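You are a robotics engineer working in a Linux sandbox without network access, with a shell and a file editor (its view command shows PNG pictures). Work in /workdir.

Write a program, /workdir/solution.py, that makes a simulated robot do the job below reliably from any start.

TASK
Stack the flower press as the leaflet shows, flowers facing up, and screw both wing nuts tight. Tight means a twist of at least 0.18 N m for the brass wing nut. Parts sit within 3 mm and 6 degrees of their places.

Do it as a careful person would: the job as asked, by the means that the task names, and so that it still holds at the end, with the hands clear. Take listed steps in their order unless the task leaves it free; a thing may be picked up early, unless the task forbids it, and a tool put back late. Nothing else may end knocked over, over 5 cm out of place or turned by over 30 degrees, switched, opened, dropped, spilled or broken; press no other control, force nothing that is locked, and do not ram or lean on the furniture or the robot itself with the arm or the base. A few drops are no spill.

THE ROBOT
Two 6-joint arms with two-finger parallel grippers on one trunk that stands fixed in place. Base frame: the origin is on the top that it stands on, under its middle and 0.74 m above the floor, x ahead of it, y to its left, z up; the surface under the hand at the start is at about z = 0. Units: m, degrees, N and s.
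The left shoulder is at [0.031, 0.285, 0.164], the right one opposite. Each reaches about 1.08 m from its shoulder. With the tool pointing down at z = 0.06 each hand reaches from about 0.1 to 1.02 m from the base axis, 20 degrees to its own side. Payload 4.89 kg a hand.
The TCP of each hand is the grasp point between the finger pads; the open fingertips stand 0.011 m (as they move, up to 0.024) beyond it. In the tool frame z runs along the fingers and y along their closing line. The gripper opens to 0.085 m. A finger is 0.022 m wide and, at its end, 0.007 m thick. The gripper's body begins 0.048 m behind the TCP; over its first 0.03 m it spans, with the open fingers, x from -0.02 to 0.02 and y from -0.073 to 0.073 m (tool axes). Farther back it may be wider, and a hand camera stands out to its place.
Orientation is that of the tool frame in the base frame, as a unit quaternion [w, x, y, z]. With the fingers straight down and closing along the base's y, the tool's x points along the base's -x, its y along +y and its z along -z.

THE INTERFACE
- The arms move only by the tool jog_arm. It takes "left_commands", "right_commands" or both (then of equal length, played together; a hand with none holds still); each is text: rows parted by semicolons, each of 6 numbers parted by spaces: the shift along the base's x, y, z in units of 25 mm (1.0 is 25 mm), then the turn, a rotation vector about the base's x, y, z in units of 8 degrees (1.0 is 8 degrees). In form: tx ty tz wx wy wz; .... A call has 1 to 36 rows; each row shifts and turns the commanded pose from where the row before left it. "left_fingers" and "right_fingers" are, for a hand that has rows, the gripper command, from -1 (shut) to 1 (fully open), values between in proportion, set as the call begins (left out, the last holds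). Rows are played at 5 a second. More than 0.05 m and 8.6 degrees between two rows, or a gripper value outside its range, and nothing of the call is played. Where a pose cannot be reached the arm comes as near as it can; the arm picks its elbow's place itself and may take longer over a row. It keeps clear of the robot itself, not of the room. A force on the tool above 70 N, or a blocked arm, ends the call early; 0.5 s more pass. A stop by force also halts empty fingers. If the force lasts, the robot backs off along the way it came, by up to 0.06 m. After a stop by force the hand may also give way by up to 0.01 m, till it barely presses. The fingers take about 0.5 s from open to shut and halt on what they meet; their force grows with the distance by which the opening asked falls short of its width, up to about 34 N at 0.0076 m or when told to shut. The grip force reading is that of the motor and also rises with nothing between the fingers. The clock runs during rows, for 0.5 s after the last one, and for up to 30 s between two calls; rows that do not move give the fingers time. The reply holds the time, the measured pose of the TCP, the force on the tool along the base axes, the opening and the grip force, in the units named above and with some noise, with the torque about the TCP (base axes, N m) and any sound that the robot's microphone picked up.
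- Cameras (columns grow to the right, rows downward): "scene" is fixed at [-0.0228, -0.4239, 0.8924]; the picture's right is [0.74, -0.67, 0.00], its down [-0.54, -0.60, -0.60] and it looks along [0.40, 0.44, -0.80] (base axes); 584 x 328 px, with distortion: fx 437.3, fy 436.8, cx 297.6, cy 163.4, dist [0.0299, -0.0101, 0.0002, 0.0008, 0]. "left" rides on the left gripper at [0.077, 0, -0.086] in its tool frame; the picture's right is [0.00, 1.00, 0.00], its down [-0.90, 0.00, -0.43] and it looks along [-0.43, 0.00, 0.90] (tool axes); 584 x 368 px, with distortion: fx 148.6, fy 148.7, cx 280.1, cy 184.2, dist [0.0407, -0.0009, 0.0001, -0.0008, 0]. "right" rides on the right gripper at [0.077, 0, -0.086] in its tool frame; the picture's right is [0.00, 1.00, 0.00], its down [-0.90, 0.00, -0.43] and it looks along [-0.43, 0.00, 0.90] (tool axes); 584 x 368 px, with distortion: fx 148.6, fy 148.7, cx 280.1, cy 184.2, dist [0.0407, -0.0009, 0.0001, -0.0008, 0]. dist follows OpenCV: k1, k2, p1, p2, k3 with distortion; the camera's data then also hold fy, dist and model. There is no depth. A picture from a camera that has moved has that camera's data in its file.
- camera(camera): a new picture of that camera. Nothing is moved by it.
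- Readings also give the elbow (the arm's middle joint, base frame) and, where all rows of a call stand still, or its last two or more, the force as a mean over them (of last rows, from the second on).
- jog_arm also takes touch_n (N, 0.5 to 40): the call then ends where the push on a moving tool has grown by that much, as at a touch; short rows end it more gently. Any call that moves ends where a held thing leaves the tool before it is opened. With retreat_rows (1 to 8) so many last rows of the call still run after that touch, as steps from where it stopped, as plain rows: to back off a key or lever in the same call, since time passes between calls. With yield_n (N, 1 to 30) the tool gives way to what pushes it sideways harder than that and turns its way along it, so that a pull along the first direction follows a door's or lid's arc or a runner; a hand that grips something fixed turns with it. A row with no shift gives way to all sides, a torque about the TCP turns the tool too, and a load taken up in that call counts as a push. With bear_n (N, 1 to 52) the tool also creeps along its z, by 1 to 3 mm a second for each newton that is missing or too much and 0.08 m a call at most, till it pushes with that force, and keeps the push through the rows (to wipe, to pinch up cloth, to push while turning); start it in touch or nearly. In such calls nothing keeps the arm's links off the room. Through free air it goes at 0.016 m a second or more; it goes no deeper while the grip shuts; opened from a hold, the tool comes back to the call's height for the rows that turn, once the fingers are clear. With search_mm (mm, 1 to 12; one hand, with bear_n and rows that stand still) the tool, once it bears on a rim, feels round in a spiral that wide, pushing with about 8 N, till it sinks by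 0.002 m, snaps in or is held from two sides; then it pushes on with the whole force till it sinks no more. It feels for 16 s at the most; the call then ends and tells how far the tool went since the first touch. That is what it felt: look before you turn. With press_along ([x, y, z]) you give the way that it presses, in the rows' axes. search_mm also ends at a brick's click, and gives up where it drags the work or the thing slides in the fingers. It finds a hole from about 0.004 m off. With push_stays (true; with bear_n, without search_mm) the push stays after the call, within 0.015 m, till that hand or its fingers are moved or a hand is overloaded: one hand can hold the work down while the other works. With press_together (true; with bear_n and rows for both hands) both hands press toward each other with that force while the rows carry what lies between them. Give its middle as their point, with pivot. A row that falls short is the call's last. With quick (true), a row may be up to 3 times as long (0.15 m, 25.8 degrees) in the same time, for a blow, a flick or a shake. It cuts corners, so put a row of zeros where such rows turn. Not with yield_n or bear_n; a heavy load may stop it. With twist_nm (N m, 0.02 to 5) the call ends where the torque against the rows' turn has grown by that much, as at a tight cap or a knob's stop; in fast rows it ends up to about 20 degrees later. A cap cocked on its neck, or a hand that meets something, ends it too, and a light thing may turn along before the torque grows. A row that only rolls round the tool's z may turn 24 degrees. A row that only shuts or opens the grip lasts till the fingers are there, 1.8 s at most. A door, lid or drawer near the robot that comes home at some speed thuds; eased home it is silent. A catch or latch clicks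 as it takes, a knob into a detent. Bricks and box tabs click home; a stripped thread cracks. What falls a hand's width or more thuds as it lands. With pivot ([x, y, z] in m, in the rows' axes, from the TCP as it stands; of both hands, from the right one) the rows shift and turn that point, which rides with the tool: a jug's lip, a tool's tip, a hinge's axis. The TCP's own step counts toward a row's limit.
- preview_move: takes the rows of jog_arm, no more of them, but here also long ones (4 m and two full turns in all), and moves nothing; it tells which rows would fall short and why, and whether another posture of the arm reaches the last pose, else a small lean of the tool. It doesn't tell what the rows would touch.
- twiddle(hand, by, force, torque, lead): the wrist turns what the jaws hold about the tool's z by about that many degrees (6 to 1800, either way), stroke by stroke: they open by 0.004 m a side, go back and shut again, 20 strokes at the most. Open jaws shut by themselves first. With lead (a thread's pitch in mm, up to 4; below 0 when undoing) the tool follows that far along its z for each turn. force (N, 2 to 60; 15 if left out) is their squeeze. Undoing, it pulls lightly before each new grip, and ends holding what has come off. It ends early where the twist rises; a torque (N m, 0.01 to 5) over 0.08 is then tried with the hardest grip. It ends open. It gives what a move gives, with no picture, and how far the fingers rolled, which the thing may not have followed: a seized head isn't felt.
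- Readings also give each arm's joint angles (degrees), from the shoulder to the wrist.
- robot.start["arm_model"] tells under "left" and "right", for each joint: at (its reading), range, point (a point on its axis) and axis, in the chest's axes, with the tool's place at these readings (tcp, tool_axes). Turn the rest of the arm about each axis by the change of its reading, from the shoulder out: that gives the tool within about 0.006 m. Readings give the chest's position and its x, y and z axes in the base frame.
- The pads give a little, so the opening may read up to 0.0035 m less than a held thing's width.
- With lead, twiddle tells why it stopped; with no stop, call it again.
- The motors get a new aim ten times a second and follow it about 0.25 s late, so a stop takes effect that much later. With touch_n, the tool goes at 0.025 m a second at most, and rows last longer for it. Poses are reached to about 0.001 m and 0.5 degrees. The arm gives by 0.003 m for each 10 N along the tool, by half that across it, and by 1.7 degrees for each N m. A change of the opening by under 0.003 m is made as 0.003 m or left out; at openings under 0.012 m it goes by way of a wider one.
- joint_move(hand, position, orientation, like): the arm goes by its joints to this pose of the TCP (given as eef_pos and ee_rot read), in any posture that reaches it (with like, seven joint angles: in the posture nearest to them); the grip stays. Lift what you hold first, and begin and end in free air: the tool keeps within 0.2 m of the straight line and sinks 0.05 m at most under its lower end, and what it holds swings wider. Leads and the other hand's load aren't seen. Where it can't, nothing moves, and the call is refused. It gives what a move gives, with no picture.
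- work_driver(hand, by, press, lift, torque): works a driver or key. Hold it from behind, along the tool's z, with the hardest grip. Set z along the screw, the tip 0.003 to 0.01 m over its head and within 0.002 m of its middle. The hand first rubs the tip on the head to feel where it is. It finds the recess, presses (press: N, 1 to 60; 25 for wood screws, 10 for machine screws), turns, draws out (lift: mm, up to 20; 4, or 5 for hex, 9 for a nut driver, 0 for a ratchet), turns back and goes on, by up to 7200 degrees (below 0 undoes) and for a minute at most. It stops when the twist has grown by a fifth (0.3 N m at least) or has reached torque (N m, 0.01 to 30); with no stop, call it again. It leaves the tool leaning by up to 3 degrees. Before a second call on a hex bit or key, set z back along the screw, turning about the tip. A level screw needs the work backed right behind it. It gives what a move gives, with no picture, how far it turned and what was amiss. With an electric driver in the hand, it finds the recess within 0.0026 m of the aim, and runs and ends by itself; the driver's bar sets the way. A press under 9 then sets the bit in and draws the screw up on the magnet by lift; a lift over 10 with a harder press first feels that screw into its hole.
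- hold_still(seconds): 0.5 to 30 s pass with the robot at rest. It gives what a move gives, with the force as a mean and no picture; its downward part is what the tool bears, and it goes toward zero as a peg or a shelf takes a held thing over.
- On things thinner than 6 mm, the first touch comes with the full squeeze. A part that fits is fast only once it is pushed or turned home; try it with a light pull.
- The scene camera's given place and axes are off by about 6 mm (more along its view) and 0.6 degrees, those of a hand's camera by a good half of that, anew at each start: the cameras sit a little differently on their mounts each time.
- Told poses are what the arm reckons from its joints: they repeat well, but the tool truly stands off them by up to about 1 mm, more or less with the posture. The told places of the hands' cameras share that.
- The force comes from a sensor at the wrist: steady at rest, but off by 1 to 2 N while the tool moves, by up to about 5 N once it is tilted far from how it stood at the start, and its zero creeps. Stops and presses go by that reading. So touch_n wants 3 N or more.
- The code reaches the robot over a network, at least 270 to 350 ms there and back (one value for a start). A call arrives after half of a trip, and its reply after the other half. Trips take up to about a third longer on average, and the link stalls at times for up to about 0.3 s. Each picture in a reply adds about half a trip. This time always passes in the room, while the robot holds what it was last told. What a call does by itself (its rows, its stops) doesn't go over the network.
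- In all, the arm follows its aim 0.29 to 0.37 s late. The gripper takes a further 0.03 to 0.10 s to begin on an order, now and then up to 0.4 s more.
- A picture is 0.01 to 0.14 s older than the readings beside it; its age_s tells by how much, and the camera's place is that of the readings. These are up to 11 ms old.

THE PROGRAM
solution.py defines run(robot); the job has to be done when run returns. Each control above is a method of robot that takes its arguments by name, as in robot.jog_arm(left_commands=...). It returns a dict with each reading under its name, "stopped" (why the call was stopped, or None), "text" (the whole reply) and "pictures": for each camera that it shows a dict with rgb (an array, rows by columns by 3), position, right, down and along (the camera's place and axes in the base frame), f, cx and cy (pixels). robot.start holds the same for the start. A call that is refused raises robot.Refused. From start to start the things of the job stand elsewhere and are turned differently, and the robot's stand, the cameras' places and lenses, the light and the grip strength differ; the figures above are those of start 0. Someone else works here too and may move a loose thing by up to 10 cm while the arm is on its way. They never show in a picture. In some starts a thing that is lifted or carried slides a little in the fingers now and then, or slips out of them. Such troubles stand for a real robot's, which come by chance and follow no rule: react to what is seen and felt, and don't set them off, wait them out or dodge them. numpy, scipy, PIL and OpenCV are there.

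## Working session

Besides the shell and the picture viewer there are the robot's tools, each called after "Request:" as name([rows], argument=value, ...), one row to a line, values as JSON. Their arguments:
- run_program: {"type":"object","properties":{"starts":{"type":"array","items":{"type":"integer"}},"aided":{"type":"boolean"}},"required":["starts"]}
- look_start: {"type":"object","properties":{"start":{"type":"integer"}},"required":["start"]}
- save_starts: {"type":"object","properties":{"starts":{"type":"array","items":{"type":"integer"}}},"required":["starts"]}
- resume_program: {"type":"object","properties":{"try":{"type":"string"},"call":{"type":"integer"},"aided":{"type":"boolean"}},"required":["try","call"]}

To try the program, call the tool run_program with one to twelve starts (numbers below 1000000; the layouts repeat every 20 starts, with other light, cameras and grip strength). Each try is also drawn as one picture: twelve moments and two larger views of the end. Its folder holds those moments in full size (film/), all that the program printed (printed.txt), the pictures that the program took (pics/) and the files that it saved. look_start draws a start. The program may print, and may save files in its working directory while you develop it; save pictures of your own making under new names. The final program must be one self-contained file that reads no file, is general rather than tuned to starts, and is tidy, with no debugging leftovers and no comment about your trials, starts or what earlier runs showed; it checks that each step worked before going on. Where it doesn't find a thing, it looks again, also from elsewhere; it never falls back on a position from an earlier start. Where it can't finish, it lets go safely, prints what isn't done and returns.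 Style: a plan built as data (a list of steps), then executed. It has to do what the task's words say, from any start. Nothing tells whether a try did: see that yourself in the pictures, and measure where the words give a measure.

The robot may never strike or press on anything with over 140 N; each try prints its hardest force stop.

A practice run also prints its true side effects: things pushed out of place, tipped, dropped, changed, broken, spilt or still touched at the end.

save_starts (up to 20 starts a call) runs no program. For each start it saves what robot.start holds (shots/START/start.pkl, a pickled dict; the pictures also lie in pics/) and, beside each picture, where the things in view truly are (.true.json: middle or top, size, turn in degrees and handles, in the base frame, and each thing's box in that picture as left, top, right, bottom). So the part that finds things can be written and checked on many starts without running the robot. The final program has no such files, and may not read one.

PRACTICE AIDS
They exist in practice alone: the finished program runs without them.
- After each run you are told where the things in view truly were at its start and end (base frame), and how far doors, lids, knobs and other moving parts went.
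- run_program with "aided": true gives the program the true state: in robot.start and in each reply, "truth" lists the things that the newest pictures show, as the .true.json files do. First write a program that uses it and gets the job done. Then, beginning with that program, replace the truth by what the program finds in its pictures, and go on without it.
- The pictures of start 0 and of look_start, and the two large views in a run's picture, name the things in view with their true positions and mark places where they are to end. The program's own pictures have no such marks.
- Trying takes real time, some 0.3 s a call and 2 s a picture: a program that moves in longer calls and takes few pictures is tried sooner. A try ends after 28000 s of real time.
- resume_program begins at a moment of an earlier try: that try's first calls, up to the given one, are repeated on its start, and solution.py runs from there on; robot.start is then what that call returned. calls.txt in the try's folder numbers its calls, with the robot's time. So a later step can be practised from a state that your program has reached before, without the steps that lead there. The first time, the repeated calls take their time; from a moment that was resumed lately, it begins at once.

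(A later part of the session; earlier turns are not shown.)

```bash
cd /workdir && cat dev/p4_task.py
```

```text
TIGHT = 0.28  # N m, well over the 0.18 that is asked for
TRAVEL_HEIGHT, CARRYING_HEIGHT = 0.135, 0.17
CLEAR_OF_WINGS = 46 * MM
SQUEEZE = 8.5 * MM  # an opening that falls this far short of a thing's width gives the full grip
PARKING = downward(0.45, 0.24, 0.62)
SURVEYS = (((0.38, -0.17, 0.24, 0), (0.38, 0.05, 0.24, 0), (0.38, 0.27, 0.24, 0)),
           ((0.32, 0.25, 0.27, -40), (0.28, 0.03, 0.27, 0), (0.32, -0.2, 0.27, 40)),
           ((0.30, -0.12, 0.26, 150), (0.34, 0.05, 0.28, 90), (0.30, 0.22, 0.26, 190)))
AROUND_BASE = ((0.05, 0.06, 0.14, 0), (0.08, 0, 0.13, 90), (0, 0.17, 0.13, 90),
               (0.02, -0.06, 0.15, 170), (0.04, -0.1, 0.13, 0), (0, -0.17, 0.13, -90),
               (0.08, 0, 0.13, -90))


def shows(plate, view, pose):
    """Which side of this plate the face at a pose is: "front", "back" or None."""
    colour, printed = face_of(view, pose)
    log("   face", plate.name, colour, printed)
    if colour is None:
        return None
    nearest = min(LAYERS, key=lambda other: tint_distance(colour, other.tint)).tint
    return {(BROWN, False): "back", (plate.tint, plate.printed): "front"}.get((nearest, printed))


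@dataclass
class Sighting:
    """The pose of a plate's upper face, which side of it that is, and the views that show it."""
    pose: Pose
    side: str
    views: list


class Job:
    """What is known of the scene, and the steps that change it. Each step begins by looking,
    so that it can be taken again after a trouble."""

    def __init__(self, robot):
        self.hand, self.idle = Hand(robot, "right"), Hand(robot, "left")
        self.bench = None
        self.overview = []
        self.places, self.homes = {}, {}
        self.stacked = [BASE]
        self.press_in_doubt = False
        self.bolts = []
        self.turned = {}  # by how many degrees the nut on each bolt has been screwed down
        self.brass = []
        self.loose_nut = None
        self.taken_from = None
        self.tried = []  # the grasps that have been chosen since the last good one

    @property
    def stack_top(self):
        return BOARD_TOP + sum(plate.thickness for plate in self.stacked)

    # Getting about.

    def travel(self, target, height=TRAVEL_HEIGHT, **options):
        """Goes up, across and down, and turns the hand only well away from the leaflet."""
        here, height = self.hand.pose, max(height, target.p[2])
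        up, down = here.at_height(max(height, here.p[2])), target.at_height(height)
        across = [self.bench.off_leaflet(pose) for pose in (up, down)] if self.bench else []
        self.hand.move(up, *across, down, target, **options)

    def look_from(self, pose, **options):
        self.travel(pose, **options)
        self.hand.rest()
        return self.hand.look()

    def surveys(self):
        """Sets of views of the whole work area, each from other places than the one before."""
        for stations in SURVEYS:
            yield [self.look_from(downward(*station), opening=FULL_OPENING) for station in stations]

    def within_reach(self, pose):
        """Whether the hand can come down to a pose. A leaning one has to leave the robot room."""
        if not self.hand.can_roll_to(pose):
            return False
        stations = [pose.at_height(CARRYING_HEIGHT), pose]
        return pose.tilt > 170 or self.hand.can_reach(
            *stations, *(station.shifted(-20 * MM * X) for station in reversed(stations)))

    def choose(self, grasps):
        """The best untried grasp for which the hand has the room and the arm the reach, or None."""
        best = None
        for grasp in grasps:
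            if best and grasp.cost >= best.cost:
                break
            fitted = not any(map(grasp.resembles, self.tried)) and self.bench.fitted(grasp)
            if fitted and not (best and best.cost <= fitted.cost) and self.within_reach(fitted.pose):
                best = fitted
        self.tried += [best] if best else []
        return best

    def nudge(self, body, yaw, distance):
        """Pushes a thing that leaves no room for a grasp. Returns the way that it was pushed."""
        hand, push = self.hand, self.choose(self.bench.pushes(body, yaw, distance))
        if push is None:
            self.tried.clear()
            raise Trouble("there is no room for the fingers")
        way = push.pose.R[:, 1] * np.sign(push.pose.to_local(body.mean(axis=0))[1])
        self.travel(push.pose.at_height(TRAVEL_HEIGHT), opening=0)
        hand.move(push.pose.advanced(-25 * MM), touch_n=5)
        if hand.feel(push.pose.advanced(-1.5 * MM).p - hand.pose.p):
            hand.shift(2 * MM * Z)
        start = hand.pose.p
        hand.feel((distance + PUSH_GAP / 2) * way, force=6)
        pushed = hand.pose.p - start - PUSH_GAP / 2 * way
        log("nudged", push.pose, way, pushed / MM, hand.force)
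        hand.move(hand.pose.shifted(-5 * MM * way), hand.pose.shifted(-5 * MM * way).at_height(TRAVEL_HEIGHT))
        return pushed

    def take(self, grasp):
        """Feels the way to a grasp from just behind it, and shuts the jaws."""
        hand = self.hand
        hand.settle(grasp.pose.advanced(-15 * MM), 0.5 * MM)
        touched = hand.feel(grasp.pose.advanced(grasp.grounded * 4 * MM).p - hand.pose.p)
        log("   felt", touched, grasp.pose.to_local(hand.pose.p) / MM)
        if touched and grasp.pose.to_local(hand.pose.p)[2] < -2.5 * MM:
            raise Trouble("the fingers met something on their way down")
        if touched:  # grounded fingers press a little, so that they cannot ride up on a wing
            hand.shift((1.5 if grasp.grounded else -2) * MM * grasp.pose.R[:, 2])
        elif not grasp.grounded:
            hand.settle(grasp.pose, 0.5 * MM)
        hand.grip(grasp.width - SQUEEZE)
        log("   took", grasp.width, hand.opening, grasp.grounded, grasp.pose.to_local(hand.pose.p) / MM, hand.force)
        if not hand.holds or not grasp.width - 5.5 * MM < hand.opening < grasp.opening - 6 * MM:
            raise Trouble("the jaws did not close on the part as expected")
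        self.tried.clear()
        self.taken_from = hand.pose

    def let_go(self, opening):
        """Opens the jaws and lifts them off what they held."""
        self.taken_from = None
        self.hand.grip(opening)
        self.hand.move(self.hand.pose.shifted(22 * MM * Z))

    def recover(self):
        """Puts down what the hand holds where it was taken from, and raises the hand."""
        hand = self.hand
        hand.rest()
        if self.taken_from and hand.holds:
            origin, self.taken_from = self.taken_from, None
            self.travel(origin.shifted(15 * MM * Z), height=CARRYING_HEIGHT)
            hand.feel(-15 * MM * Z)
        self.taken_from = None
        hand.grip(hand.opening + 12 * MM)
        hand.move(hand.pose.at_height(max(hand.pose.p[2], TRAVEL_HEIGHT + 15 * MM)))

    # Finding out where things are.

    def make_room(self):
        for hand, pose in ((self.idle, PARKING), (self.hand, downward(0.38, -0.17, 0.32))):
            hand.move(hand.pose.at_height(max(hand.pose.p[2], 0.36)), pose, opening=FULL_OPENING)

    def plates_seen(self, views, chart, plate, height):
        """Where the views show a plate whose upper face is at about a height, best first."""
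        fits = []
        for guess in chart.plates(plate.tint, 4):
            view = min(views, key=lambda view: np.linalg.norm(view.camera().p - guess.p))
            pose, share = fit_plate([view], guess.at_height(height), plate.thickness, LEVEL)
            log("  candidate", plate.name, pose, share)
            on_leaflet = self.bench and self.bench.on_leaflet(pose)
            if share > 0.4 and not on_leaflet and shows(plate, view, pose) == "front":
                fits.append((share, pose))
        return [pose for _, pose in sorted(fits, key=lambda fit: -fit[0])]

    def find_parts(self):
        for self.overview in self.surveys():
            chart = Map(self.overview, RISER_TOP + 8 * MM)
            for plate in (BASE, *LAYERS):
                height = (BOARD_TOP if plate is BASE else RISER_TOP) + plate.thickness
                seen = self.plates_seen(self.overview, chart, plate, height)
                if not seen:
                    break
                self.places[plate] = seen[0].at_height(height)
                self.bench = Bench(self.places[BASE])
            else:
                return
        raise Trouble(f"the {plate.name} is not in sight")

    def calibrate_camera(self):
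        x, y, _ = self.places[BASE].p
        views = [self.look_from(downward(x + dx, y + dy, z, yaw), height=z)
                 for dx, dy, z, yaw in AROUND_BASE]
        plates = [(self.places[plate], plate.thickness) for plate in LAYERS]
        poses, misfit = calibrate(views, plates, self.hand.mount)
        log("mount", self.hand.mount * 1000, misfit)
        if misfit > 0.3:
            self.hand.mount[:] = 0
            self.find_parts()
            raise Trouble("the camera's views do not agree")
        self.homes = dict(zip(LAYERS, poses))
        self.places.update(self.homes)
        self.overview += views
        base, _ = fit_plate(views, self.places[BASE], BASE.thickness, LEVEL, use=~ON_HOLE)
        self.place_press(base)

    def place_press(self, pose):
        """Notes where the press stands, given the pose of one of its layers."""
        base = flat_pose(*pose.p[:2], BOARD_TOP + BASE.thickness, 90 + wrap(pose.yaw - 90, 180))
        self.places[BASE] = base
        self.bolts = list(base.at_height(BOLT_TOP).to_world(np.outer((-1, 1), HOLE_OFFSET * X)))
        for plate in self.stacked:
            self.bench.blocks.pop(plate, None)
        self.bench.blocks[self.stacked[-1]] = base.at_height(self.stack_top), (PLATE_LENGTH, PLATE_WIDTH)
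        for k, bolt in enumerate(self.bolts):
            self.bench.blocks["bolt", k] = Pose(bolt), (10 * MM, 10 * MM)

    def find_press_if_in_doubt(self):
        if self.press_in_doubt:
            self.press_in_doubt = False
            self.place_press(self.sight_plate(self.stacked[-1]).pose)

    def view_of_bolt(self, place, turned=0):
        pose = self.hand.over(place, 0.115, self.places[BASE].yaw + turned)
        return self.look_from(pose, height=0.12, opening=FULL_OPENING)

    def measure_bolt(self, guess):
        """A bolt's tip, from two opposite sides so that the camera's errors cancel."""
        tips = [bolt_tip(self.view_of_bolt(guess, turned), guess) for turned in (0, -180)]
        log("bolt", tips)
        if any(tip is None for tip in tips) or np.linalg.norm(tips[0] - tips[1]) > 2.5 * MM:
            self.press_in_doubt = True
            raise Trouble("a bolt's tip cannot be made out")
        return np.mean(tips, axis=0)

    def map_bench(self):
        self.find_press_if_in_doubt()
        one, other = (self.measure_bolt(guess) for guess in self.bolts)
        if abs(np.linalg.norm(other - one) - 2 * HOLE_OFFSET) > 1.5 * MM:
            raise Trouble("the bolts are not as far apart as the holes")
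        base = Pose((one + other) / 2, turn(Z, heading(other - one)))
        self.bench = Bench(base)
        self.place_press(base)
        self.bench.leaflet = find_leaflet(self.overview, self.bench.edge)
        for side in (-1, 1):
            cleats = self.places[BASE] @ Pose(side * (PLATE_WIDTH + CLEAT_DEPTH) / 2 * Y)
            self.bench.blocks["cleats", side] = cleats, (PLATE_LENGTH, CLEAT_DEPTH)
        for plate, side in itertools.product(LAYERS, (-1, 1)):
            riser = self.places[plate].at_height(RISER_TOP) @ Pose(side * RISER_OFFSET * X)
            self.bench.blocks[plate, side] = riser, RISER_SIZE
            self.bench.blocks[plate] = self.places[plate], (PLATE_LENGTH, PLATE_WIDTH)
        log("STATE", self.hand.mount * 1000, self.bolts, self.places[BASE])

    # Stacking.

    def plate_guesses(self, plate):
        yield self.places[plate]
        for views in self.surveys():
            yield from (pose for _, pose in search(PlateSearch.anywhere, views, plate, self.bench)[:3])

    def levelled(self, plate, pose):
        """A plate's measured pose, put right if it plainly lies flat on something known."""
        for level in (self.stack_top, RISER_TOP, BOARD_TOP, 0):
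            if pose.tilt < 2.5 and abs(pose.p[2] - plate.thickness - level) < 2.5 * MM:
                return flat_pose(*pose.p[:2], level + plate.thickness, pose.yaw)
        return pose

    def view_of_plate(self, place, turned=0):
        height = max(TRAVEL_HEIGHT, place.p[2] + 75 * MM)
        pose = downward(*place.p[:2], height, 60 + wrap(place.yaw - 60, 180) + turned)
        return self.look_from(self.bench.off_leaflet(pose), opening=PLATE_WIDTH + 10 * MM)

    def sight_near(self, plate, guess):
        """Looks at a place from several sides. Returns the sighting of a plate there, or None."""
        for enough in (1.05, 0.8):
            views = [self.view_of_plate(guess, turned) for turned in (-70, 0)]
            pose, share = fit_plate(views, guess, plate.thickness, FREE)
            log("sight", plate.name, pose, share)
            if share > 0.85 and pose.tilt < 3 and shows(plate, views[-1], pose) == "front":
                return Sighting(self.levelled(plate, pose), "front", views)
            views.append(self.view_of_plate(guess, 80))
            fits = search(PlateSearch.near, views, plate, self.bench, guess)
            log("sight+", plate.name, fits[:1], plate_truth(self.hand.robot, plate))
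            if not fits:
                break
            merit, guess = fits[0]
            side = shows(plate, max(views, key=lambda view: view.facing(guess)), guess)
            if side and merit > enough:
                return Sighting(self.levelled(plate, guess), side, views)
        return None

    def sight_plate(self, plate):
        """Looks for a plate where it was last, and then everywhere."""
        for guess in self.plate_guesses(plate):
            sighting = self.sight_near(plate, guess)
            if sighting:
                self.places[plate] = sighting.pose
                return sighting
        raise Trouble(f"the {plate.name} is not in sight")

    def pick_plate(self, plate, sighting, grasp):
        """Takes a plate squarely across its long edges. Returns its pose in the tool frame."""
        pose = sighting.pose
        close = self.look_from(grasp.pose.advanced(-15 * MM).shifted(15 * MM * Z))
        _, share = fit_plate([close], pose, plate.thickness, FREE, CLOSE_REACHES)
        seen, _ = fit_plate([*sighting.views, close], pose, plate.thickness, FREE)
        log("close", seen, share)
        if share < 0.6 or np.linalg.norm(seen.p - pose.p) > 4 * MM:
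            raise Trouble(f"the {plate.name} is no longer where it was")
        seen = self.levelled(plate, seen)
        self.take(replace(grasp, pose=seen @ pose.inverse() @ grasp.pose))
        held = Pose(self.hand.pose.to_local(seen.p) * [1, 0, 1], DOWN)
        self.unthread(held)
        return held

    def unthread(self, held):
< truncated lines 309-388 >
...== "back":
                    self.turn_over(plate, held)
                return held
            else:
                self.put_back(plate, sighting, grasp)
        raise Trouble(f"the {plate.name} cannot be taken squarely")

    def hover_plate(self, plate, held, seat):
        """Brings the plate over the bolts, allowing for how it is seen to lie in the fingers."""
        hover = seat.at_height(BOLT_TOP + plate.thickness + 14 * MM)
        for _ in range(4):
            pose = hover @ held.inverse()
            view = self.look_from(pose, height=pose.p[2] + 6 * MM)
            seen, share = fit_plate([view], view.tool @ held, plate.thickness, FREE)
            now = view.tool.inverse() @ seen
            slid, pitch = now.p - held.p, to_rotvec(now.R @ held.R.T)[1]
            log("held", slid / MM, to_rotvec(now.R @ held.R.T), share, self.hand.opening)
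            if share < 0.5 or not self.hand.holds:
                break
            if abs(pitch) < 4 and abs(slid[2]) < 6 * MM:
                return held.shifted(slid[0] * X)
            held = Pose(now.p * [1, 0, 1], turn(Y, pitch) @ held.R)
        raise Trouble(f"the {plate.name} is not held as it should be")

    def lower_plate(self, plate, held, seat):
        hand = self.hand
        on_tips = seat.at_height(BOLT_TOP + plate.thickness) @ held.inverse()
        end = (seat @ held.inverse()).p[2]
        hand.settle(on_tips.shifted(5 * MM * Z))
        log("settled", (hand.pose.p - on_tips.p) / MM, to_rotvec(hand.pose.R @ on_tips.R.T))
        touched = hand.feel((end - 8 * MM - hand.pose.p[2]) * Z, force=5)
        log("down", touched, (hand.pose.p - on_tips.at_height(end).p) / MM, hand.force, hand.torque)
        if hand.pose.p[2] > end + 5 * MM:
            hand.jog([np.zeros(6)] * 3, bear_n=8, search_mm=4)
            log("searched", (hand.pose.p - on_tips.at_height(end).p) / MM, hand.force, hand.torque)
        if not touched or hand.pose.p[2] > on_tips.p[2] - 10 * MM:
            self.press_in_doubt = True
            raise Trouble(f"the {plate.name} does not go over the bolts")
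        self.let_go(PLATE_WIDTH + 10 * MM)
        self.places[plate] = seat

    def lies_on(self, plate, seat):
        """Whether a plate is seen to lie flat and face up in its place on the stack."""
        if np.linalg.norm(self.places[plate].p - seat.p) > 10 * MM:
            return False
        view = self.view_of_plate(seat)
        pose, share = fit_plate([view], seat, plate.thickness, RESTING, CLOSE_REACHES, use=~ON_HOLE)
        log("lies on", (pose.p - seat.p) / MM, pose.yaw, share)
        in_place = np.linalg.norm(pose.p - seat.p) < 2.5 * MM and abs(pose.yaw - seat.yaw) < 3
        return share > 0.75 and in_place and shows(plate, view, pose) == "front"

    def stack(self, plate):
        self.find_press_if_in_doubt()
        seat = self.places[BASE].at_height(self.stack_top + plate.thickness)
        if not self.lies_on(plate, seat):
            self.lower_plate(plate, self.hover_plate(plate, self.fetch_plate(plate), seat), seat)
            if not self.lies_on(plate, seat):
                raise Trouble(f"the {plate.name} does not lie flat on the stack")
        self.stacked.append(plate)
        self.place_press(seat)

    # The wing nuts.

    def nut_guesses(self):
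        if self.loose_nut is not None:
            yield self.loose_nut
        for views in self.surveys():
            self.bench.mark_nuts([])
            spots = Map(views, 7 * MM, self.bench).brass_spots()
            self.brass = [spot for spot in spots if self.bench.leaflet.to_local(spot)[0] < 0 and all(
                np.linalg.norm(spot - self.bolts[k]) > 35 * MM for k in self.turned)]
            self.brass.sort(key=lambda spot: self.bench.leaflet.to_local(spot)[0])
            log("brass", spots, self.brass)
            while self.brass:
                yield self.brass.pop(0)

    def sight_nut(self):
        """The pose of a loose nut, from three sides; searches for one if there is need."""
        for guess in self.nut_guesses():
            height = max(0.11, guess[2] + 50 * MM)
            poses = [downward(*guess[:2], height, self.bench.board.yaw + yaw) for yaw in (70, 0, -70)]
            views = [self.look_from(self.bench.off_leaflet(pose), height=height, opening=FULL_OPENING)
                     for pose in poses]
            nut, overlap = find_nut(views, guess)
            log("nut", nut and nutinfo(nut), overlap, nut_truth(self.hand.robot))
            if overlap > 0.66 and self.bench.leaflet.to_local(nut.p)[0] < 5 * MM:
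                self.loose_nut = nut.to_world(NUT_MIDDLE)
                self.bench.mark_nuts([])
                nut = self.bench.settled(nut)
                self.brass = [spot for spot in self.brass if spot[2] < self.stack_top
                              and np.linalg.norm(spot - self.loose_nut) > 25 * MM]
                self.bench.mark_nuts(self.brass)
                return nut
        raise Trouble("no loose wing nut is in sight")

    def pick_nut(self, nut):
        """Takes a nut as best it can. Returns its pose in the tool frame, and whether the
        opening bears that pose out."""
        grasp = self.choose(nut_grasps(nut))
        if grasp is None:
            self.loose_nut += self.nudge(nut.to_world(NUT_POINTS), self.bench.board.yaw, 30 * MM)
            raise Trouble("the nut had to be pushed clear")
        log("grasp", grasp.width, lean_and_yaw(grasp.pose.R), grasp.pose.p, grasp.grounded)
        view = self.look_from(grasp.pose.advanced(-15 * MM).shifted(10 * MM * Z),
                              opening=max(grasp.opening, 36 * MM))
        seen, overlap = fit_nut([Patch(view, nut.to_world(NUT_MIDDLE))], nut, RESTING)
        log("close", (seen.p - nut.p) / MM, nut_angle(seen, nut), overlap)
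        if overlap < 0.55 or np.linalg.norm(seen.p - nut.p) > 3 * MM:
            raise Trouble("the nut is no longer where it was")
        self.hand.grip(grasp.opening)
        self.take(grasp)
        line = X if grasp.width > 32 * MM else Z if grasp.width > 17 * MM else Y
        held = squared_up(self.hand.pose.inverse() @ nut, line, 9.3 * MM * Z)
        return held, abs(self.hand.opening - grasp.width) < 2.5 * MM

    def nut_in_hand(self, held):
        """How the nut is seen to lie in the fingers."""
        self.hand.rest()
        view = self.hand.look()
        expected = view.tool @ held
        seen, overlap = fit_nut([Patch(view, expected.to_world(NUT_MIDDLE))], expected, IN_HAND)
        seen = view.tool.inverse() @ seen
        log("in hand", (seen.to_world(NUT_MIDDLE) - held.to_world(NUT_MIDDLE)) / MM, to_rotvec(seen.R @ held.R.T), overlap, self.hand.opening, nut_truth(self.hand.robot))
        if overlap < 0.45:
            raise Trouble("the nut is not held as it should be")
        return seen

    def set_down(self, held, axes, place):
        """Sets the held nut down at a place, with the tool in an orientation."""
        hand = self.hand
        nut = Pose(np.zeros(3), axes) @ held
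        offset = np.append(nut.to_world(NUT_MIDDLE / 2)[:2], nut.to_world(NUT_POINTS)[:, 2].min())
        pose = Pose(place - offset, axes)
        self.travel(downward(*pose.p[:2], 0.15, lean_and_yaw(axes)[1]))
        hand.move(pose.at_height(0.15), pose.shifted(12 * MM * Z))
        if not hand.holds:
            raise Trouble("the nut is no longer in the fingers")
        width = hand.opening
        hand.feel(pose.p - 4 * MM * Z - hand.pose.p, force=3)
        log("set down", hand.stopped, (hand.pose.p - pose.p) / MM, hand.opening, hand.force)
        self.let_go(width + 14 * MM)
        hand.move(hand.pose.at_height(0.15), downward(*hand.pose.p[:2], 0.15, hand.yaw))
        self.loose_nut = place + NUT_MIDDLE

    def stand_up(self, held):
        """Stands the held nut on the press, near enough to its end for the hand to hang over."""
        base, axis = self.places[BASE], held.R[:, 2]
        place = base.at_height(self.stack_top).to_world(20 * MM * X)
        lean = turn(Y, min(angle_between(axis, -Z), MOST_LEAN)) @ DOWN @ turn(Z, -heading(axis))
        options = [turn(Z, base.yaw + way) @ lean for way in (-10, -50)]
        self.set_down(held, next(R for R in options if self.hand.can_roll_to(Pose(place, R))), place)

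    def lay_down(self, held):
        """Lays the held nut on a free part of the board, with its wings toward the robot."""
        hand, board = self.hand, self.bench.board
        places = board.to_world([[0.06, y, 0] for y in (-0.13, 0.13, -0.22, 0.22)])
        place = min(places, key=lambda place: np.linalg.norm(place - hand.pose.p)
                    + sum(np.linalg.norm(place - spot) < 70 * MM for spot in self.brass))
        options = [turn(Z, yaw) @ hand.pose.R for yaw in range(0, 360, 15)]
        axes = min((R for R in options if hand.can_roll_to(Pose(place, R))),
                   key=lambda R: R @ held.R[:, 2] @ board.R[:, 0])
        self.set_down(held, axes, place)

    def start_thread(self, k, held):
        """Sets the held nut on a bolt and gives it its first turn. Returns whether it took."""
        hand, bolt = self.hand, self.bolts[k]
        on_tip = downward(0, 0, 0, hand.free_yaw(bolt) + 150)
        on_tip = on_tip.shifted(bolt - on_tip.to_world(held.p))
        before = self.nut_in_hand(held)
        self.travel(on_tip.shifted(10 * MM * Z))
        slid = self.nut_in_hand(held).to_world(NUT_MIDDLE) - before.to_world(NUT_MIDDLE)
        if np.linalg.norm(slid) > 1.2 * MM:
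            return False
        hand.settle(on_tip.shifted(2 * MM * Z))
        log("over bolt", (hand.pose.p - on_tip.p) / MM)
        hand.feel(-7 * MM * Z)
        log("on bolt", (hand.pose.p - on_tip.p) / MM, hand.force)
        if on_tip.p[2] - hand.pose.p[2] < MM:
            hand.jog([np.zeros(6)] * 3, bear_n=6, search_mm=4)
            log("searched", (hand.pose.p - on_tip.p) / MM, hand.force)
            if on_tip.p[2] - hand.pose.p[2] < MM:
                return False
        start = hand.yaw
        free = hand.roll(-300, stride=15, bear_n=5, twist_nm=0.2)
        log("first turn", free, start - hand.yaw, (hand.pose.p - on_tip.p) / MM, hand.force, hand.torque)
        if not free:
            hand.roll(start - hand.yaw + 15, stride=15)
            return False
        self.turned[k], self.loose_nut = start - hand.yaw, None
        self.let_go(CLEAR_OF_WINGS)
        return True

    def nut_on(self, k):
        """The pose of the nut that sits on a bolt, or None."""
        left = max(BOLT_TOP - 2 * MM - THREAD_PITCH * self.turned.get(k, 0) / 360, self.stack_top)
        trials = [flat_pose(*self.bolts[k][:2], left, yaw) for yaw in range(0, 180, 10)]
        patch = Patch(self.view_of_bolt(self.bolts[k]), trials[0].to_world(NUT_MIDDLE))
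        nut, overlap = fit_nut([patch], max(trials, key=patch.overlap), RESTING)
        log("on bolt?", k, (nut.p - self.bolts[k]) / MM, nut.yaw, overlap, nut_truth(self.hand.robot))
        return nut if overlap > 0.55 and np.linalg.norm(nut.p - trials[0].p) < 3 * MM else None

    def put_nut_on(self, k):
        """Brings a loose nut onto a bolt, changing the grip on it as often as that takes."""
        self.turned.pop(k, None)
        self.bolts[k] = self.measure_bolt(self.bolts[k])
        for _ in range(6):
            held, certain = self.pick_nut(self.sight_nut())
            by_boss = certain and 12 * MM < self.hand.opening < 16.5 * MM
            straight = angle_between(held.R[:, 2], -Z) < 3 and abs(held.p[0]) < 2 * MM
            if by_boss and straight and self.start_thread(k, held):
                return
            (self.stand_up if certain and can_stand_up(held.R[:, 2]) else self.lay_down)(held)
        raise Trouble("the nut does not go onto its bolt")

    def last_degrees(self, zero):
        """Turns on in small steps until the nut is tight or the wrist's range ends. Returns the
        twist, if most of it is still there a moment later."""
        hand, twist = self.hand, 0.0
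        while twist < TIGHT and hand.yaw > hand.free_yaw(hand.pose.p) - 155:
            hand.jog([[0, 0, 0, 0, 0, -5], np.zeros(6), np.zeros(6)])
            twist = hand.torque[2] - zero
            log("   creep", twist, hand.yaw, hand.opening)
            if twist >= TIGHT:
                hand.rest()
                log("   rested", hand.torque[2] - zero)
                twist = min(twist, 2 * (hand.torque[2] - zero))
        return twist

    def tighten(self, k, nut, seated):
        """Screws a nut down in half turns, with a new grip on its boss for each."""
        hand, wings = self.hand, nut.yaw
        middle = hand.free_yaw(nut.p)
        height = self.stack_top + 3 * MM + tip_reach(2 * BOSS_RADIUS)
        for stroke in range(24):
            start = middle + 70 + wrap(wings - middle - 70, 180)
            pose = downward(*self.bolts[k][:2], height, start)
            if stroke == 0:
                self.travel(pose.at_height(0.125), height=0.125, opening=CLEAR_OF_WINGS)
                hand.move(pose, touch_n=5)
            else:
                hand.roll(start - hand.yaw, stride=22.5)
            hand.settle(pose, 0.9 * MM)
            zero = hand.torque[2]
            hand.grip(0)
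            if not 11 * MM < hand.opening < 17 * MM:
                raise Trouble("the jaws did not close on the nut's boss")
            seated = seated or not hand.roll(middle - 25 - hand.yaw, sink=0.7 * THREAD_PITCH,
                                             stride=15, twist_nm=0.14)
            twist = self.last_degrees(zero) if seated else 0.0
            log("stroke", stroke, start - hand.yaw, (hand.pose.p - pose.p) / MM, hand.opening, hand.force, hand.torque[2] - zero)
            self.turned[k] += start - hand.yaw
            hand.grip(CLEAR_OF_WINGS)
            if twist >= TIGHT:
                hand.move(hand.pose.at_height(TRAVEL_HEIGHT))
                print(f"nut {k + 1}: {twist:.2f} N m after {self.turned[k] / 360:.1f} turns")
                return
            wings, seated = hand.yaw, twist > 0.12
        raise Trouble("the nut turns without getting tight")

    def screw_on(self, k):
        self.find_press_if_in_doubt()
        nut = self.nut_on(k) if k in self.turned else None
        if nut is None:
            self.put_nut_on(k)
            nut = self.nut_on(k)
        if nut is None:
            raise Trouble("the nut did not stay on its bolt")
        self.bench.blocks["wings", k] = Pose(self.bolts[k] + 11 * MM * Z), (36 * MM, 36 * MM)
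        self.tighten(k, nut, seated=False)

    def check_nut(self, k):
        """Sees that a nut is on its bolt and has run down far enough, and tries it again."""
        nut = self.nut_on(k)
        if nut is None or THREAD_PITCH * self.turned[k] / 360 < BOLT_TOP - self.stack_top - 4 * MM:
            raise Trouble("the nut is not down on the press")
        self.tighten(k, nut, seated=True)

    def withdraw(self):
        self.hand.move(self.hand.pose.at_height(0.26), opening=FULL_OPENING)
```

```bash
cd /workdir && sed -n 305,392p dev/p4_task.py; cat dev/p5_run.py
```

```text
        self.unthread(held)
        return held

    def unthread(self, held):
        """If a hole of the held plate is on a bolt, levels the plate so that it cannot jam there."""
        pose, holes = self.hand.pose @ held, np.outer((-1, 1), HOLE_OFFSET * X)
        for hole, bolt in itertools.product(holes, self.bolts):
            place = pose.to_world(hole)
            if np.linalg.norm((place - bolt)[:2]) < 6 * MM:
                level = flat_pose(*place[:2], pose.to_world(holes)[:, 2].max() + 3 * MM, pose.yaw)
                self.hand.move(level @ Pose(-hole) @ held.inverse(), stride=8 * MM)
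                log("unthreaded", self.hand.force)
                return

    def put_back(self, plate, sighting, grasp):
        """Takes a plate that lies awkwardly as best it can, and lays it on its risers again."""
        hand, thickness = self.hand, plate.thickness
        held = grasp.pose.inverse() @ sighting.pose
        if grasp.width == thickness:
            held = squared_up(held, Z, held.inverse().to_world(15 * MM * Z) * Y - thickness / 2 * Z)
            held = held if sighting.side == "front" else other_face(held, thickness)
        opening = grasp.opening + 6 * MM
        tools = (pose @ held.inverse() for pose in touchdowns(self.homes[plate], thickness))
        tool = next((tool for tool in tools if tool.tilt > 134
                     and self.bench.clearance(tool.to_world(hand_points(opening)), 2 * MM).min() > 0
                     and self.within_reach(tool)), None)
        if tool is None:
            return
        log("put back", grasp.width, grasp.opening, held, lean_and_yaw(grasp.pose.R), grasp.pose.p, grasp.grounded, "to", lean_and_yaw(tool.R), tool @ held)
        self.travel(grasp.pose.advanced(-45 * MM), opening=grasp.opening)
        hand.move(grasp.pose.advanced(-15 * MM), touch_n=5)
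        self.take(grasp)
        self.unthread(held)
        self.travel(tool.shifted(15 * MM * Z), height=CARRYING_HEIGHT)
        hand.feel(-22 * MM * Z, force=3)
        log("laid", hand.stopped, (hand.pose.p - tool.p) / MM, hand.opening, hand.force)
        self.taken_from, self.places[plate] = None, self.homes[plate]
        hand.grip(opening)
        hand.move(hand.pose.advanced(-40 * MM), stride=10 * MM)

    def turn_over(self, plate, held):
        """The idle hand takes the held plate by its end, rolls it over and hands it back."""
        hand, other = self.hand, self.idle
        face = flat_pose(self.bench.board.p[0], -0.03, 0.18, 90) @ Pose(np.zeros(3), turn(Y, -45))
        giving = face @ held.inverse()
        reach = PLATE_LENGTH / 2 - 28 * MM + tip_reach(PLATE_WIDTH)
        taking = face @ Pose(np.array([reach, 0, -plate.thickness / 2]), turn(Y, -90))
        rolled = taking @ Pose(np.zeros(3), turn(Z, 180))
        wide, tight = PLATE_WIDTH + 20 * MM, PLATE_WIDTH - SQUEEZE
        self.travel(giving, height=0.2)
        try:
            other.move(taking.advanced(-0.15), taking.advanced(-45 * MM), opening=wide)
            other.move(taking, touch_n=6)
            other.grip(tight)
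            log("handover", other.opening, other.force, hand.force, other.wrist)
            if not other.holds:
                raise Trouble(f"the other hand did not get the {plate.name}")
            hand.grip(wide)
            hand.move(giving.advanced(-60 * MM))
            other.move(rolled)
            seen, share = fit_plate([hand.look()], face, plate.thickness, FREE)
            log("rolled", face.to_local(seen.p) / MM, to_rotvec(face.R.T @ seen.R), share)
            giving = (seen if share > 0.5 else face) @ held.inverse().advanced(MM)
            hand.move(giving.advanced(-20 * MM))
            hand.move(giving, touch_n=6)
            hand.grip(tight)
            log("handback", hand.opening, other.force, hand.force, other.wrist)
        finally:
            other.grip(wide)
            other.move(other.pose.advanced(-0.15), PARKING)

    def fetch_plate(self, plate):
        """Gets a plate into the hand, square and front up. Returns its pose in the tool frame."""
        self.bench.blocks.pop(plate, None)
        for _ in range(4):
            sighting = self.sight_plate(plate)
            pose = sighting.pose
            grasp = self.choose(plate_grasps(pose, plate.thickness))
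            if grasp is None:
                body = pose.to_world(plate_points(plate.thickness))
                self.places[plate] = pose.shifted(self.nudge(body, pose.yaw, 50 * MM))
            elif grasp.square:
                held = self.pick_plate(plate, sighting, grasp)
                if sighting.side == "back":
                    self.turn_over(plate, held)
                return held
            else:
                self.put_back(plate, sighting, grasp)


@dataclass
class Step:
    """A method of Job with its arguments."""
    name: str
    action: Callable
    arguments: tuple = ()


PLAN = [
    Step("make room", Job.make_room),
    Step("find the parts", Job.find_parts),
    Step("calibrate the hand's camera", Job.calibrate_camera),
    Step("measure the bolts and the leaflet", Job.map_bench),
    *(Step(f"stack the {plate.name}", Job.stack, (plate,)) for plate in LAYERS),
    Step("screw the first wing nut tight", Job.screw_on, (0,)),
    Step("screw the second wing nut tight", Job.screw_on, (1,)),
    Step("check the second wing nut", Job.check_nut, (1,)),
    Step("check the first wing nut", Job.check_nut, (0,)),
    Step("take the hand away", Job.withdraw),
]
ATTEMPTS = 8


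def succeeds(robot, name, action, *arguments):
    try:
        action(*arguments)
        return True
    except (Trouble, robot.Refused) as trouble:
        print(f"{name}: {trouble}")
        log("TROUBLE", name, trouble)
        return False


def execute(robot, job, plan):
    """Takes the steps in their order. Returns those that are left undone."""
    for index, step in enumerate(plan):
        for _ in range(ATTEMPTS):
            log("STEP", step.name, robot.clock)
            if succeeds(robot, step.name, step.action, job, *step.arguments):
                break
            succeeds(robot, "let go safely", job.recover)
        else:
            return plan[index:]
    return []


def run(robot):
    undone = execute(robot, Job(robot), PLAN)
    print("Not done: " + "; ".join(step.name for step in undone) if undone else "Done.")
```

```bash
cd /workdir && cat dev/p1_geom.py dev/p2b_nut.py dev/p3_hand.py
```

```text
"""Stack the flower press as its leaflet shows and screw both wing nuts tight."""
import functools
import itertools
import math
from dataclasses import dataclass, field, replace
from typing import Callable

import cv2
import numpy as np
from scipy.optimize import least_squares
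from scipy.spatial.transform import Rotation

MM = 0.001
X, Y, Z = np.eye(3)

# The kit.
PLATE_LENGTH, PLATE_WIDTH = 180 * MM, 52 * MM
HOLE_OFFSET, HOLE_RADIUS = 72 * MM, 3.7 * MM
BOSS_RADIUS, BOSS_HEIGHT, WING_THICKNESS = 7.5 * MM, 8.7 * MM, 3.5 * MM
WING_OUTLINE = np.array([[5.5, 0.9], [14.85, 5], [17.3, 16.45], [15.55, 18.6], [11, 18.5],
                         [5.5, 9.3]]) * MM
THREAD_PITCH = 1 * MM
BOARD_SIZE, BOARD_TOP, BASE_SETBACK = (300 * MM, 680 * MM), 11 * MM, 55 * MM
RISER_SIZE, RISER_TOP, RISER_OFFSET = (12 * MM, 42 * MM), 21 * MM, 45 * MM
CLEAT_DEPTH, BOLT_TOP = 10 * MM, 79 * MM
LEAFLET_SLOPE = math.tan(math.radians(27))
WORK_AREA = (0.10, -0.45), (0.62, 0.52)

# Expected errors of a pose before it is fitted: x, y, z and the turns about them.
LEVEL = (10 * MM, 10 * MM, 5 * MM, 1e-4, 1e-4, 0.1)
FREE = (10 * MM, 10 * MM, 5 * MM, 0.05, 0.05, 0.1)
RESTING = (3 * MM, 3 * MM, 0.1 * MM, 0.002, 0.002, 0.1)
IN_HAND = (MM, MM, 0.3 * MM, 0.1, 0.1, 0.1)

# The hand, in its tool frame.
DOWN = np.diag([-1.0, 1.0, -1.0])
FULL_OPENING = 85 * MM
FINGER_HALF_WIDTH = 11 * MM
CAMERA_PLACE = np.array([77, 0, -86]) * MM
CAMERA_AXES = np.array([[0, -0.9028, -0.43], [1, 0, 0], [0, -0.43, 0.9028]])


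def turn(axis, degrees):
    """The rotation matrix for a turn about an axis."""
    return Rotation.from_rotvec(unit(axis) * math.radians(degrees)).as_matrix()


def from_rotvec(vector):
    return Rotation.from_rotvec(vector).as_matrix()


def to_rotvec(matrix):
    """The rotation vector of a matrix, in degrees."""
    return Rotation.from_matrix(matrix).as_rotvec(degrees=True)


def unit(vector):
    vector = np.asarray(vector, float)
    return vector / np.maximum(np.linalg.norm(vector, axis=-1, keepdims=True), 1e-12)


def angle_between(one, other):
    return math.degrees(math.acos(np.clip(unit(one) @ unit(other), -1, 1)))


def heading(vector):
    return math.degrees(math.atan2(vector[1], vector[0]))


def wrap(degrees, period=360.0):
    return (degrees + period / 2) % period - period / 2


def tip_reach(opening):
    """How far the fingertips stand beyond the TCP; they swing forward as they shut."""
    swing = 37 * MM - (FULL_OPENING - opening) / 2
    return math.sqrt((57.5 * MM) ** 2 - swing ** 2) - 33 * MM


@dataclass(frozen=True)
class Plate:
    """A layer of the press, with the tint of its front. All backs are plain brown."""
    name: str
    tint: tuple
    thickness: float
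    printed: bool = True


BROWN = (0.21, 0.30)
BASE = Plate("base", BROWN, 16 * MM, printed=False)
YELLOW = Plate("yellow pad", (0.11, 0.60), 8 * MM)
PINK = Plate("pink pad", (0.31, -0.11), 8 * MM)
BLUE = Plate("blue pad", (-0.175, -0.185), 8 * MM)
WHITE = Plate("white pad", (0.02, 0.04), 8 * MM, printed=False)
TOP = Plate("wooden top", BROWN, 12 * MM)
LAYERS = (YELLOW, PINK, BLUE, WHITE, TOP)  # the leaflet's order, from the base up


@dataclass
class Pose:
    """A place and an orientation, whose columns are the frame's axes."""
    p: np.ndarray
    R: np.ndarray = field(default_factory=lambda: np.eye(3))

    def __matmul__(self, other):
        return Pose(self.p + self.R @ other.p, self.R @ other.R)

    def inverse(self):
        return Pose(-self.R.T @ self.p, self.R.T)

    def to_world(self, points):
        return np.asarray(points) @ self.R.T + self.p

    def to_local(self, points):
        return (np.asarray(points) - self.p) @ self.R

    def nudged(self, step):
        """Shifted by step[:3] and turned about its own origin by step[3:] (radians)."""
        return Pose(self.p + step[:3], from_rotvec(step[3:]) @ self.R)

    def shifted(self, shift):
        return Pose(self.p + shift, self.R)

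    def advanced(self, distance):
        """Shifted along its own z."""
        return self.shifted(distance * self.R[:, 2])

    def at_height(self, z):
        return Pose(np.array([self.p[0], self.p[1], z]), self.R)

    @property
    def yaw(self):
        return heading(self.R[:, 0])

    @property
    def tilt(self):
        return angle_between(self.R[:, 2], Z)


def flat_pose(x, y, z, yaw=0.0):
    return Pose(np.array([x, y, z], float), turn(Z, yaw))




def nut_bodies():
    """The wing nut as three convex bodies: x runs along its wings, z up from its seat."""
    boss = [[*(BOSS_RADIUS * turn(Z, angle)[:2, 0]), z]
            for angle in range(0, 360, 20) for z in (0, BOSS_HEIGHT)]
    wings = [[[side * x, y * WING_THICKNESS / 2, z] for x, z in WING_OUTLINE for y in (-1, 1)]
             for side in (-1, 1)]
    return [np.array(body) for body in (boss, *wings)]


NUT_BODIES = nut_bodies()
NUT_POINTS = np.vstack(NUT_BODIES)
NUT_MIDDLE = 8.5 * MM * Z


def brassiness(rgb):
    """About 0.2 on brass and 0 on wood and on anything grey."""
    red, green, blue = np.moveaxis(rgb, -1, 0)
    return (2 * green - red - blue) / (rgb.mean(axis=-1) + 15)


class Patch:
    """What a view shows of the surroundings of a point, in cells of a millimetre."""

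    HALF = 32

    def __init__(self, view, centre):
        self.eye = view.camera().p
        self.depth = np.linalg.norm(centre - self.eye)
        along = unit(centre - self.eye)
        right = unit(np.cross(view.camera().R[:, 1], along))
        self.axes = np.column_stack([right, np.cross(along, right), along])
        steps = np.arange(-self.HALF, self.HALF + 1.0)
        self.cells = np.stack(np.meshgrid(steps, steps), -1)
        self.points = centre + MM * self.cells @ self.axes[:, :2].T
        self.seen = view.sees(self.points)
        brass = brassiness(view.sample(view.project(self.points), view.balanced())) * self.seen
        full = max(np.sort(brass, axis=None)[-150], 0.12)
        self.brass = np.clip((brass / full - 0.25) / 0.6, 0, 1)

    def project(self, points):
        local = (points - self.eye) @ self.axes
        return local[..., :2] / local[..., 2:] * self.depth / MM

    def blob_ray(self):
        """The direction to the middle of the nearest sizeable brass blob, or None."""
        mask = cv2.morphologyEx(np.uint8(self.brass > 0.5), cv2.MORPH_CLOSE, np.ones((3, 3)))
        _, _, stats, middles = cv2.connectedComponentsWithStats(mask)
        blobs = [middle - self.HALF for middle, area in zip(middles[1:], stats[1:, 4]) if area > 90]
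        if not blobs:
            return None
        nearest = min(blobs, key=np.linalg.norm)
        return unit(self.axes @ [*(nearest * MM), self.depth])

    def hulls(self, pose):
        return [cv2.convexHull(np.float32(self.project(pose.to_world(body))))[:, 0]
                for body in NUT_BODIES]

    def overlap(self, pose):
        """How much the nut's silhouette and the brass near it have in common, from 0 to 1."""
        drawn = np.zeros(self.brass.shape, np.uint8)
        for hull in self.hulls(pose):
            cv2.fillConvexPoly(drawn, np.int32(np.round(hull + self.HALF)), 1)
        drawn *= self.seen
        near = cv2.dilate(drawn, np.ones((11, 11)))
        common = np.sum(drawn * self.brass)
        return common / max(drawn.sum() + np.sum(near * self.brass) - common, 100)

    def misfit(self, pose, swell, blur):
        """The blurred silhouette, swollen by so many cells, less the brass that is seen."""
        distance = np.full(self.brass.shape, np.inf)
        for hull in self.hulls(pose):
            hull = hull.astype(float)
            sides = unit(np.roll(hull, -1, axis=0) - hull)
            normals = np.column_stack([sides[:, 1], -sides[:, 0]])
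            outside = self.cells @ normals.T - np.sum(normals * hull, axis=1)
            distance = np.minimum(distance, outside.max(axis=-1))
        return (0.5 - 0.5 * np.tanh((distance - swell) / blur) - self.brass)[self.seen]


def fit_nut(patches, pose, slack):
    """Fits the nut's silhouette to the patches. Slack is the expected error of each of the
    pose's six numbers. Returns the pose and its mean overlap with the brass that is seen."""
    slack = np.array([*slack, 0.3])
    middle = Pose(pose.to_world(NUT_MIDDLE), pose.R)

    def moved(state):
        return middle.nudged((state * slack)[:6]) @ Pose(-NUT_MIDDLE)

    def misfit(state, blur):
        parts = [patch.misfit(moved(state - 1), (state[6] - 1) * slack[6], blur) for patch in patches]
        return np.concatenate(parts + [0.5 * (state - 1)])

    state = np.ones(7)
    for blur in (2.5, 1.2):
        state = least_squares(misfit, state, args=(blur,), loss="soft_l1", f_scale=0.4,
                              diff_step=0.01, max_nfev=8).x
    pose = moved(state - 1)
    return pose, np.mean([patch.overlap(pose) for patch in patches])


def nut_orientations():
    """Orientations that cover every way a wing nut can lie, about 20 degrees apart."""
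    for tilt in np.linspace(0, 180, 9):
        count = max(1, round(18 * math.sin(math.radians(tilt))))
        for yaw in np.arange(count) * 360 / count:
            for spin in range(0, 180, 18):
                yield turn(Z, yaw) @ turn(X, tilt) @ turn(Z, spin)


NUT_ORIENTATIONS = list(nut_orientations())


def find_nut(views, guess):
    """The pose and the overlap of a nut near a point, from views in different directions."""
    for _ in range(2):
        patches = [Patch(view, guess) for view in views]
        rays = [(patch.eye, patch.blob_ray()) for patch in patches]
        rays = [(eye, np.eye(3) - np.outer(ray, ray)) for eye, ray in rays if ray is not None]
        if len(rays) < 2:
            return None, 0.0
        guess = np.linalg.solve(sum(across for _, across in rays) + 0.001 * np.eye(3),
                                sum(across @ eye for eye, across in rays) + 0.001 * guess)
    patches = [Patch(view, guess) for view in views]
    trials = [Pose(guess, orientation) @ Pose(-NUT_MIDDLE) for orientation in NUT_ORIENTATIONS]
    trials.sort(key=lambda pose: -sum(patch.overlap(pose) for patch in patches))
    starts = []
    for pose in trials[:40]:
        if len(starts) < 3 and all(nut_angle(pose, other) > 40 for other in starts):
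            starts.append(pose)
    slack = (4 * MM, 4 * MM, 4 * MM, 0.3, 0.3, 0.3)
    return max((fit_nut(patches, pose, slack) for pose in starts), key=lambda fit: fit[1])


def nut_angle(one, other):
    """The angle between two orientations of the nut, whose wings are alike."""
    return min(np.linalg.norm(to_rotvec(one.R.T @ other.R @ turn(Z, spin))) for spin in (0, 180))
class Trouble(Exception):
    """A step did not go as planned."""


def downward(x, y, z, yaw=0.0):
    """A tool pose with the fingers straight down; the camera looks in the direction of yaw."""
    return Pose(np.array([x, y, z], float), turn(Z, yaw) @ DOWN)


def lean_and_yaw(orientation):
    """Splits a tool orientation into a lean (rotation vector, radians) and a yaw before it."""
    back = -orientation[:, 2]
    lean = unit(np.cross(Z, back)) * math.acos(np.clip(back[2], -1, 1))
    return lean, heading(-from_rotvec(-lean) @ orientation[:, 0])


class Hand:
    """One arm with its gripper and its camera."""

    SHIFT_UNIT, TURN_UNIT, MOST_ROWS = 25 * MM, 8.0, 36
    WRIST_RANGE = 168.0

    def __init__(self, robot, side):
        self.robot, self.side = robot, side
        self.mount = np.zeros(6)
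        self.asked = FULL_OPENING
        self.foot = np.array(robot.start["arm_model"][side]["point"][0][:2])
        self.read(robot.start)

    def read(self, reply):
        w, x, y, z = reply[f"{self.side}_ee_rot"]
        self.pose = Pose(np.array(reply[f"{self.side}_eef_pos"]),
                         Rotation.from_quat([x, y, z, w]).as_matrix())
        self.force = np.array(reply[f"{self.side}_force"])
        self.torque = np.array(reply[f"{self.side}_torque"])
        self.opening = reply[f"{self.side}_grip_width"]
        self.wrist = reply[f"{self.side}_joint angles"][-1]
        self.stopped = reply["stopped"]

    def rows(self, steps):
        scale = [self.SHIFT_UNIT] * 3 + [self.TURN_UNIT] * 3
        return ";".join(" ".join(f"{v:.4f}" for v in step / scale) for step in np.array(steps))

    def jog(self, steps, opening=None, **options):
        """Plays steps (shift in m, turn in degrees). Returns whether all of them were played."""
        if opening is not None:
            self.asked = float(np.clip(opening, 0, FULL_OPENING))
            options[f"{self.side}_fingers"] = 2 * self.asked / FULL_OPENING - 1
        for first in range(0, len(steps), self.MOST_ROWS):
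            options[f"{self.side}_commands"] = self.rows(steps[first:first + self.MOST_ROWS])
            self.read(self.robot.jog_arm(**options))
            if self.stopped and "left the tool" in self.stopped:
                raise Trouble("the part slipped out of the fingers")
            if self.stopped:
                return False
        return True

    def free_yaw(self, point):
        """The yaw at which the wrist stands in the middle of its range, at a point."""
        reach = point[:2] - self.foot
        offset = math.degrees(math.asin(min(0.127 / np.linalg.norm(reach), 1)))
        return heading(reach) + (offset if self.side == "left" else -offset)

    def can_roll_to(self, pose):
        return abs(wrap(lean_and_yaw(pose.R)[1] - self.free_yaw(pose.p))) < self.WRIST_RANGE

    def can_reach(self, *targets):
        """Whether the arm could go through the targets without falling short."""
        rows = self.rows(self.route(targets, stride=0.2, twist=30))
        reply = self.robot.preview_move(**{f"{self.side}_commands": rows})
        log("   preview", reply["text"][:200])
        return "fall short" not in reply["text"]

    def route(self, targets, stride, twist=8.4):
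        """Steps along straight lines through the targets, never rolling the wrist past its end."""
        steps, here = [], self.pose
        for target in targets:
            ends = []
            for pose in (here, target):
                lean, yaw = lean_and_yaw(pose.R)
                middle = self.free_yaw(pose.p)
                ends.append(np.array([*pose.p, *lean, middle + wrap(yaw - middle)]))
            change = ends[1] - ends[0]
            if target is not targets[-1] and np.abs(change).max() < 1e-6:
                continue
            swing = math.degrees(np.linalg.norm(change[3:6])) + abs(change[6])
            count = max(1, math.ceil(np.linalg.norm(change[:3]) / stride), math.ceil(swing / twist))
            for k in range(1, count + 1):
                state = ends[0] + change * k / count
                pose = Pose(state[:3], from_rotvec(state[3:6]) @ turn(Z, state[6]) @ DOWN)
                steps.append([*(pose.p - here.p), *to_rotvec(pose.R @ here.R.T)])
                here = pose
            if count > 1 and target is not targets[-1]:
                steps.append(np.zeros(6))
        return steps

    def move(self, *targets, stride=35 * MM, **options):
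        """Goes through the targets; raises if the hand is stopped or falls short."""
        for way in (targets, targets[-1:]):
            if not self.jog(self.route(way, stride), **options):
                raise Trouble(f"the hand was stopped: {self.stopped}")
            miss = np.linalg.norm(self.pose.p - targets[-1].p)
            if not 5 * MM < miss < 25 * MM:
                break
        if miss > 8 * MM:
            raise Trouble("the hand cannot reach its aim")

    def settle(self, target, within=0.25 * MM):
        """Takes out what is left of the way to a pose in free air."""
        for _ in range(4):
            shift, twist = target.p - self.pose.p, to_rotvec(target.R @ self.pose.R.T)
            if np.linalg.norm(shift) < within and np.linalg.norm(twist) < 0.25:
                return
            self.jog(self.route([target], 10 * MM) + [np.zeros(6)])

    def shift(self, way, stride=20 * MM, **options):
        """Shifts the commanded pose. Returns whether the whole way was gone."""
        count = max(1, math.ceil(np.linalg.norm(way) / stride))
        return self.jog([[*(np.array(way) / count), 0, 0, 0]] * count, **options)

    def feel(self, way, force=4):
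        """Creeps along a way until it touches something. Returns whether it did."""
        return not self.shift(way, stride=3 * MM, touch_n=force)

    def roll(self, degrees, sink=0.0, stride=8.0, **options):
        """Turns about the vertical while sinking. Returns whether the whole turn was made."""
        count = max(1, math.ceil(abs(degrees) / stride))
        return self.jog([np.array([0, 0, -sink, 0, 0, degrees]) / count] * count, **options)

    @property
    def yaw(self):
        """The yaw of a downward hand, counted on from the middle of the wrist's range."""
        middle = self.free_yaw(self.pose.p)
        return middle + wrap(lean_and_yaw(self.pose.R)[1] - middle)

    def grip(self, opening):
        self.jog([np.zeros(6)], opening)

    @property
    def holds(self):
        return self.opening > self.asked + 1.5 * MM

    def rest(self):
        """Stands still for a moment, which gives steady force readings."""
        self.jog([np.zeros(6)] * 2)

    def look(self):
        picture = self.robot.camera(camera=self.side)["pictures"][self.side]
        return View(picture, self.pose.p, self.opening, self.mount)

    def over(self, point, height, yaw):
        """The downward pose that puts the camera straight above a point."""
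        pose = downward(point[0], point[1], height, yaw)
        return pose.shifted(-(pose.R @ (CAMERA_PLACE + self.mount[:3])) * [1, 1, 0])
```

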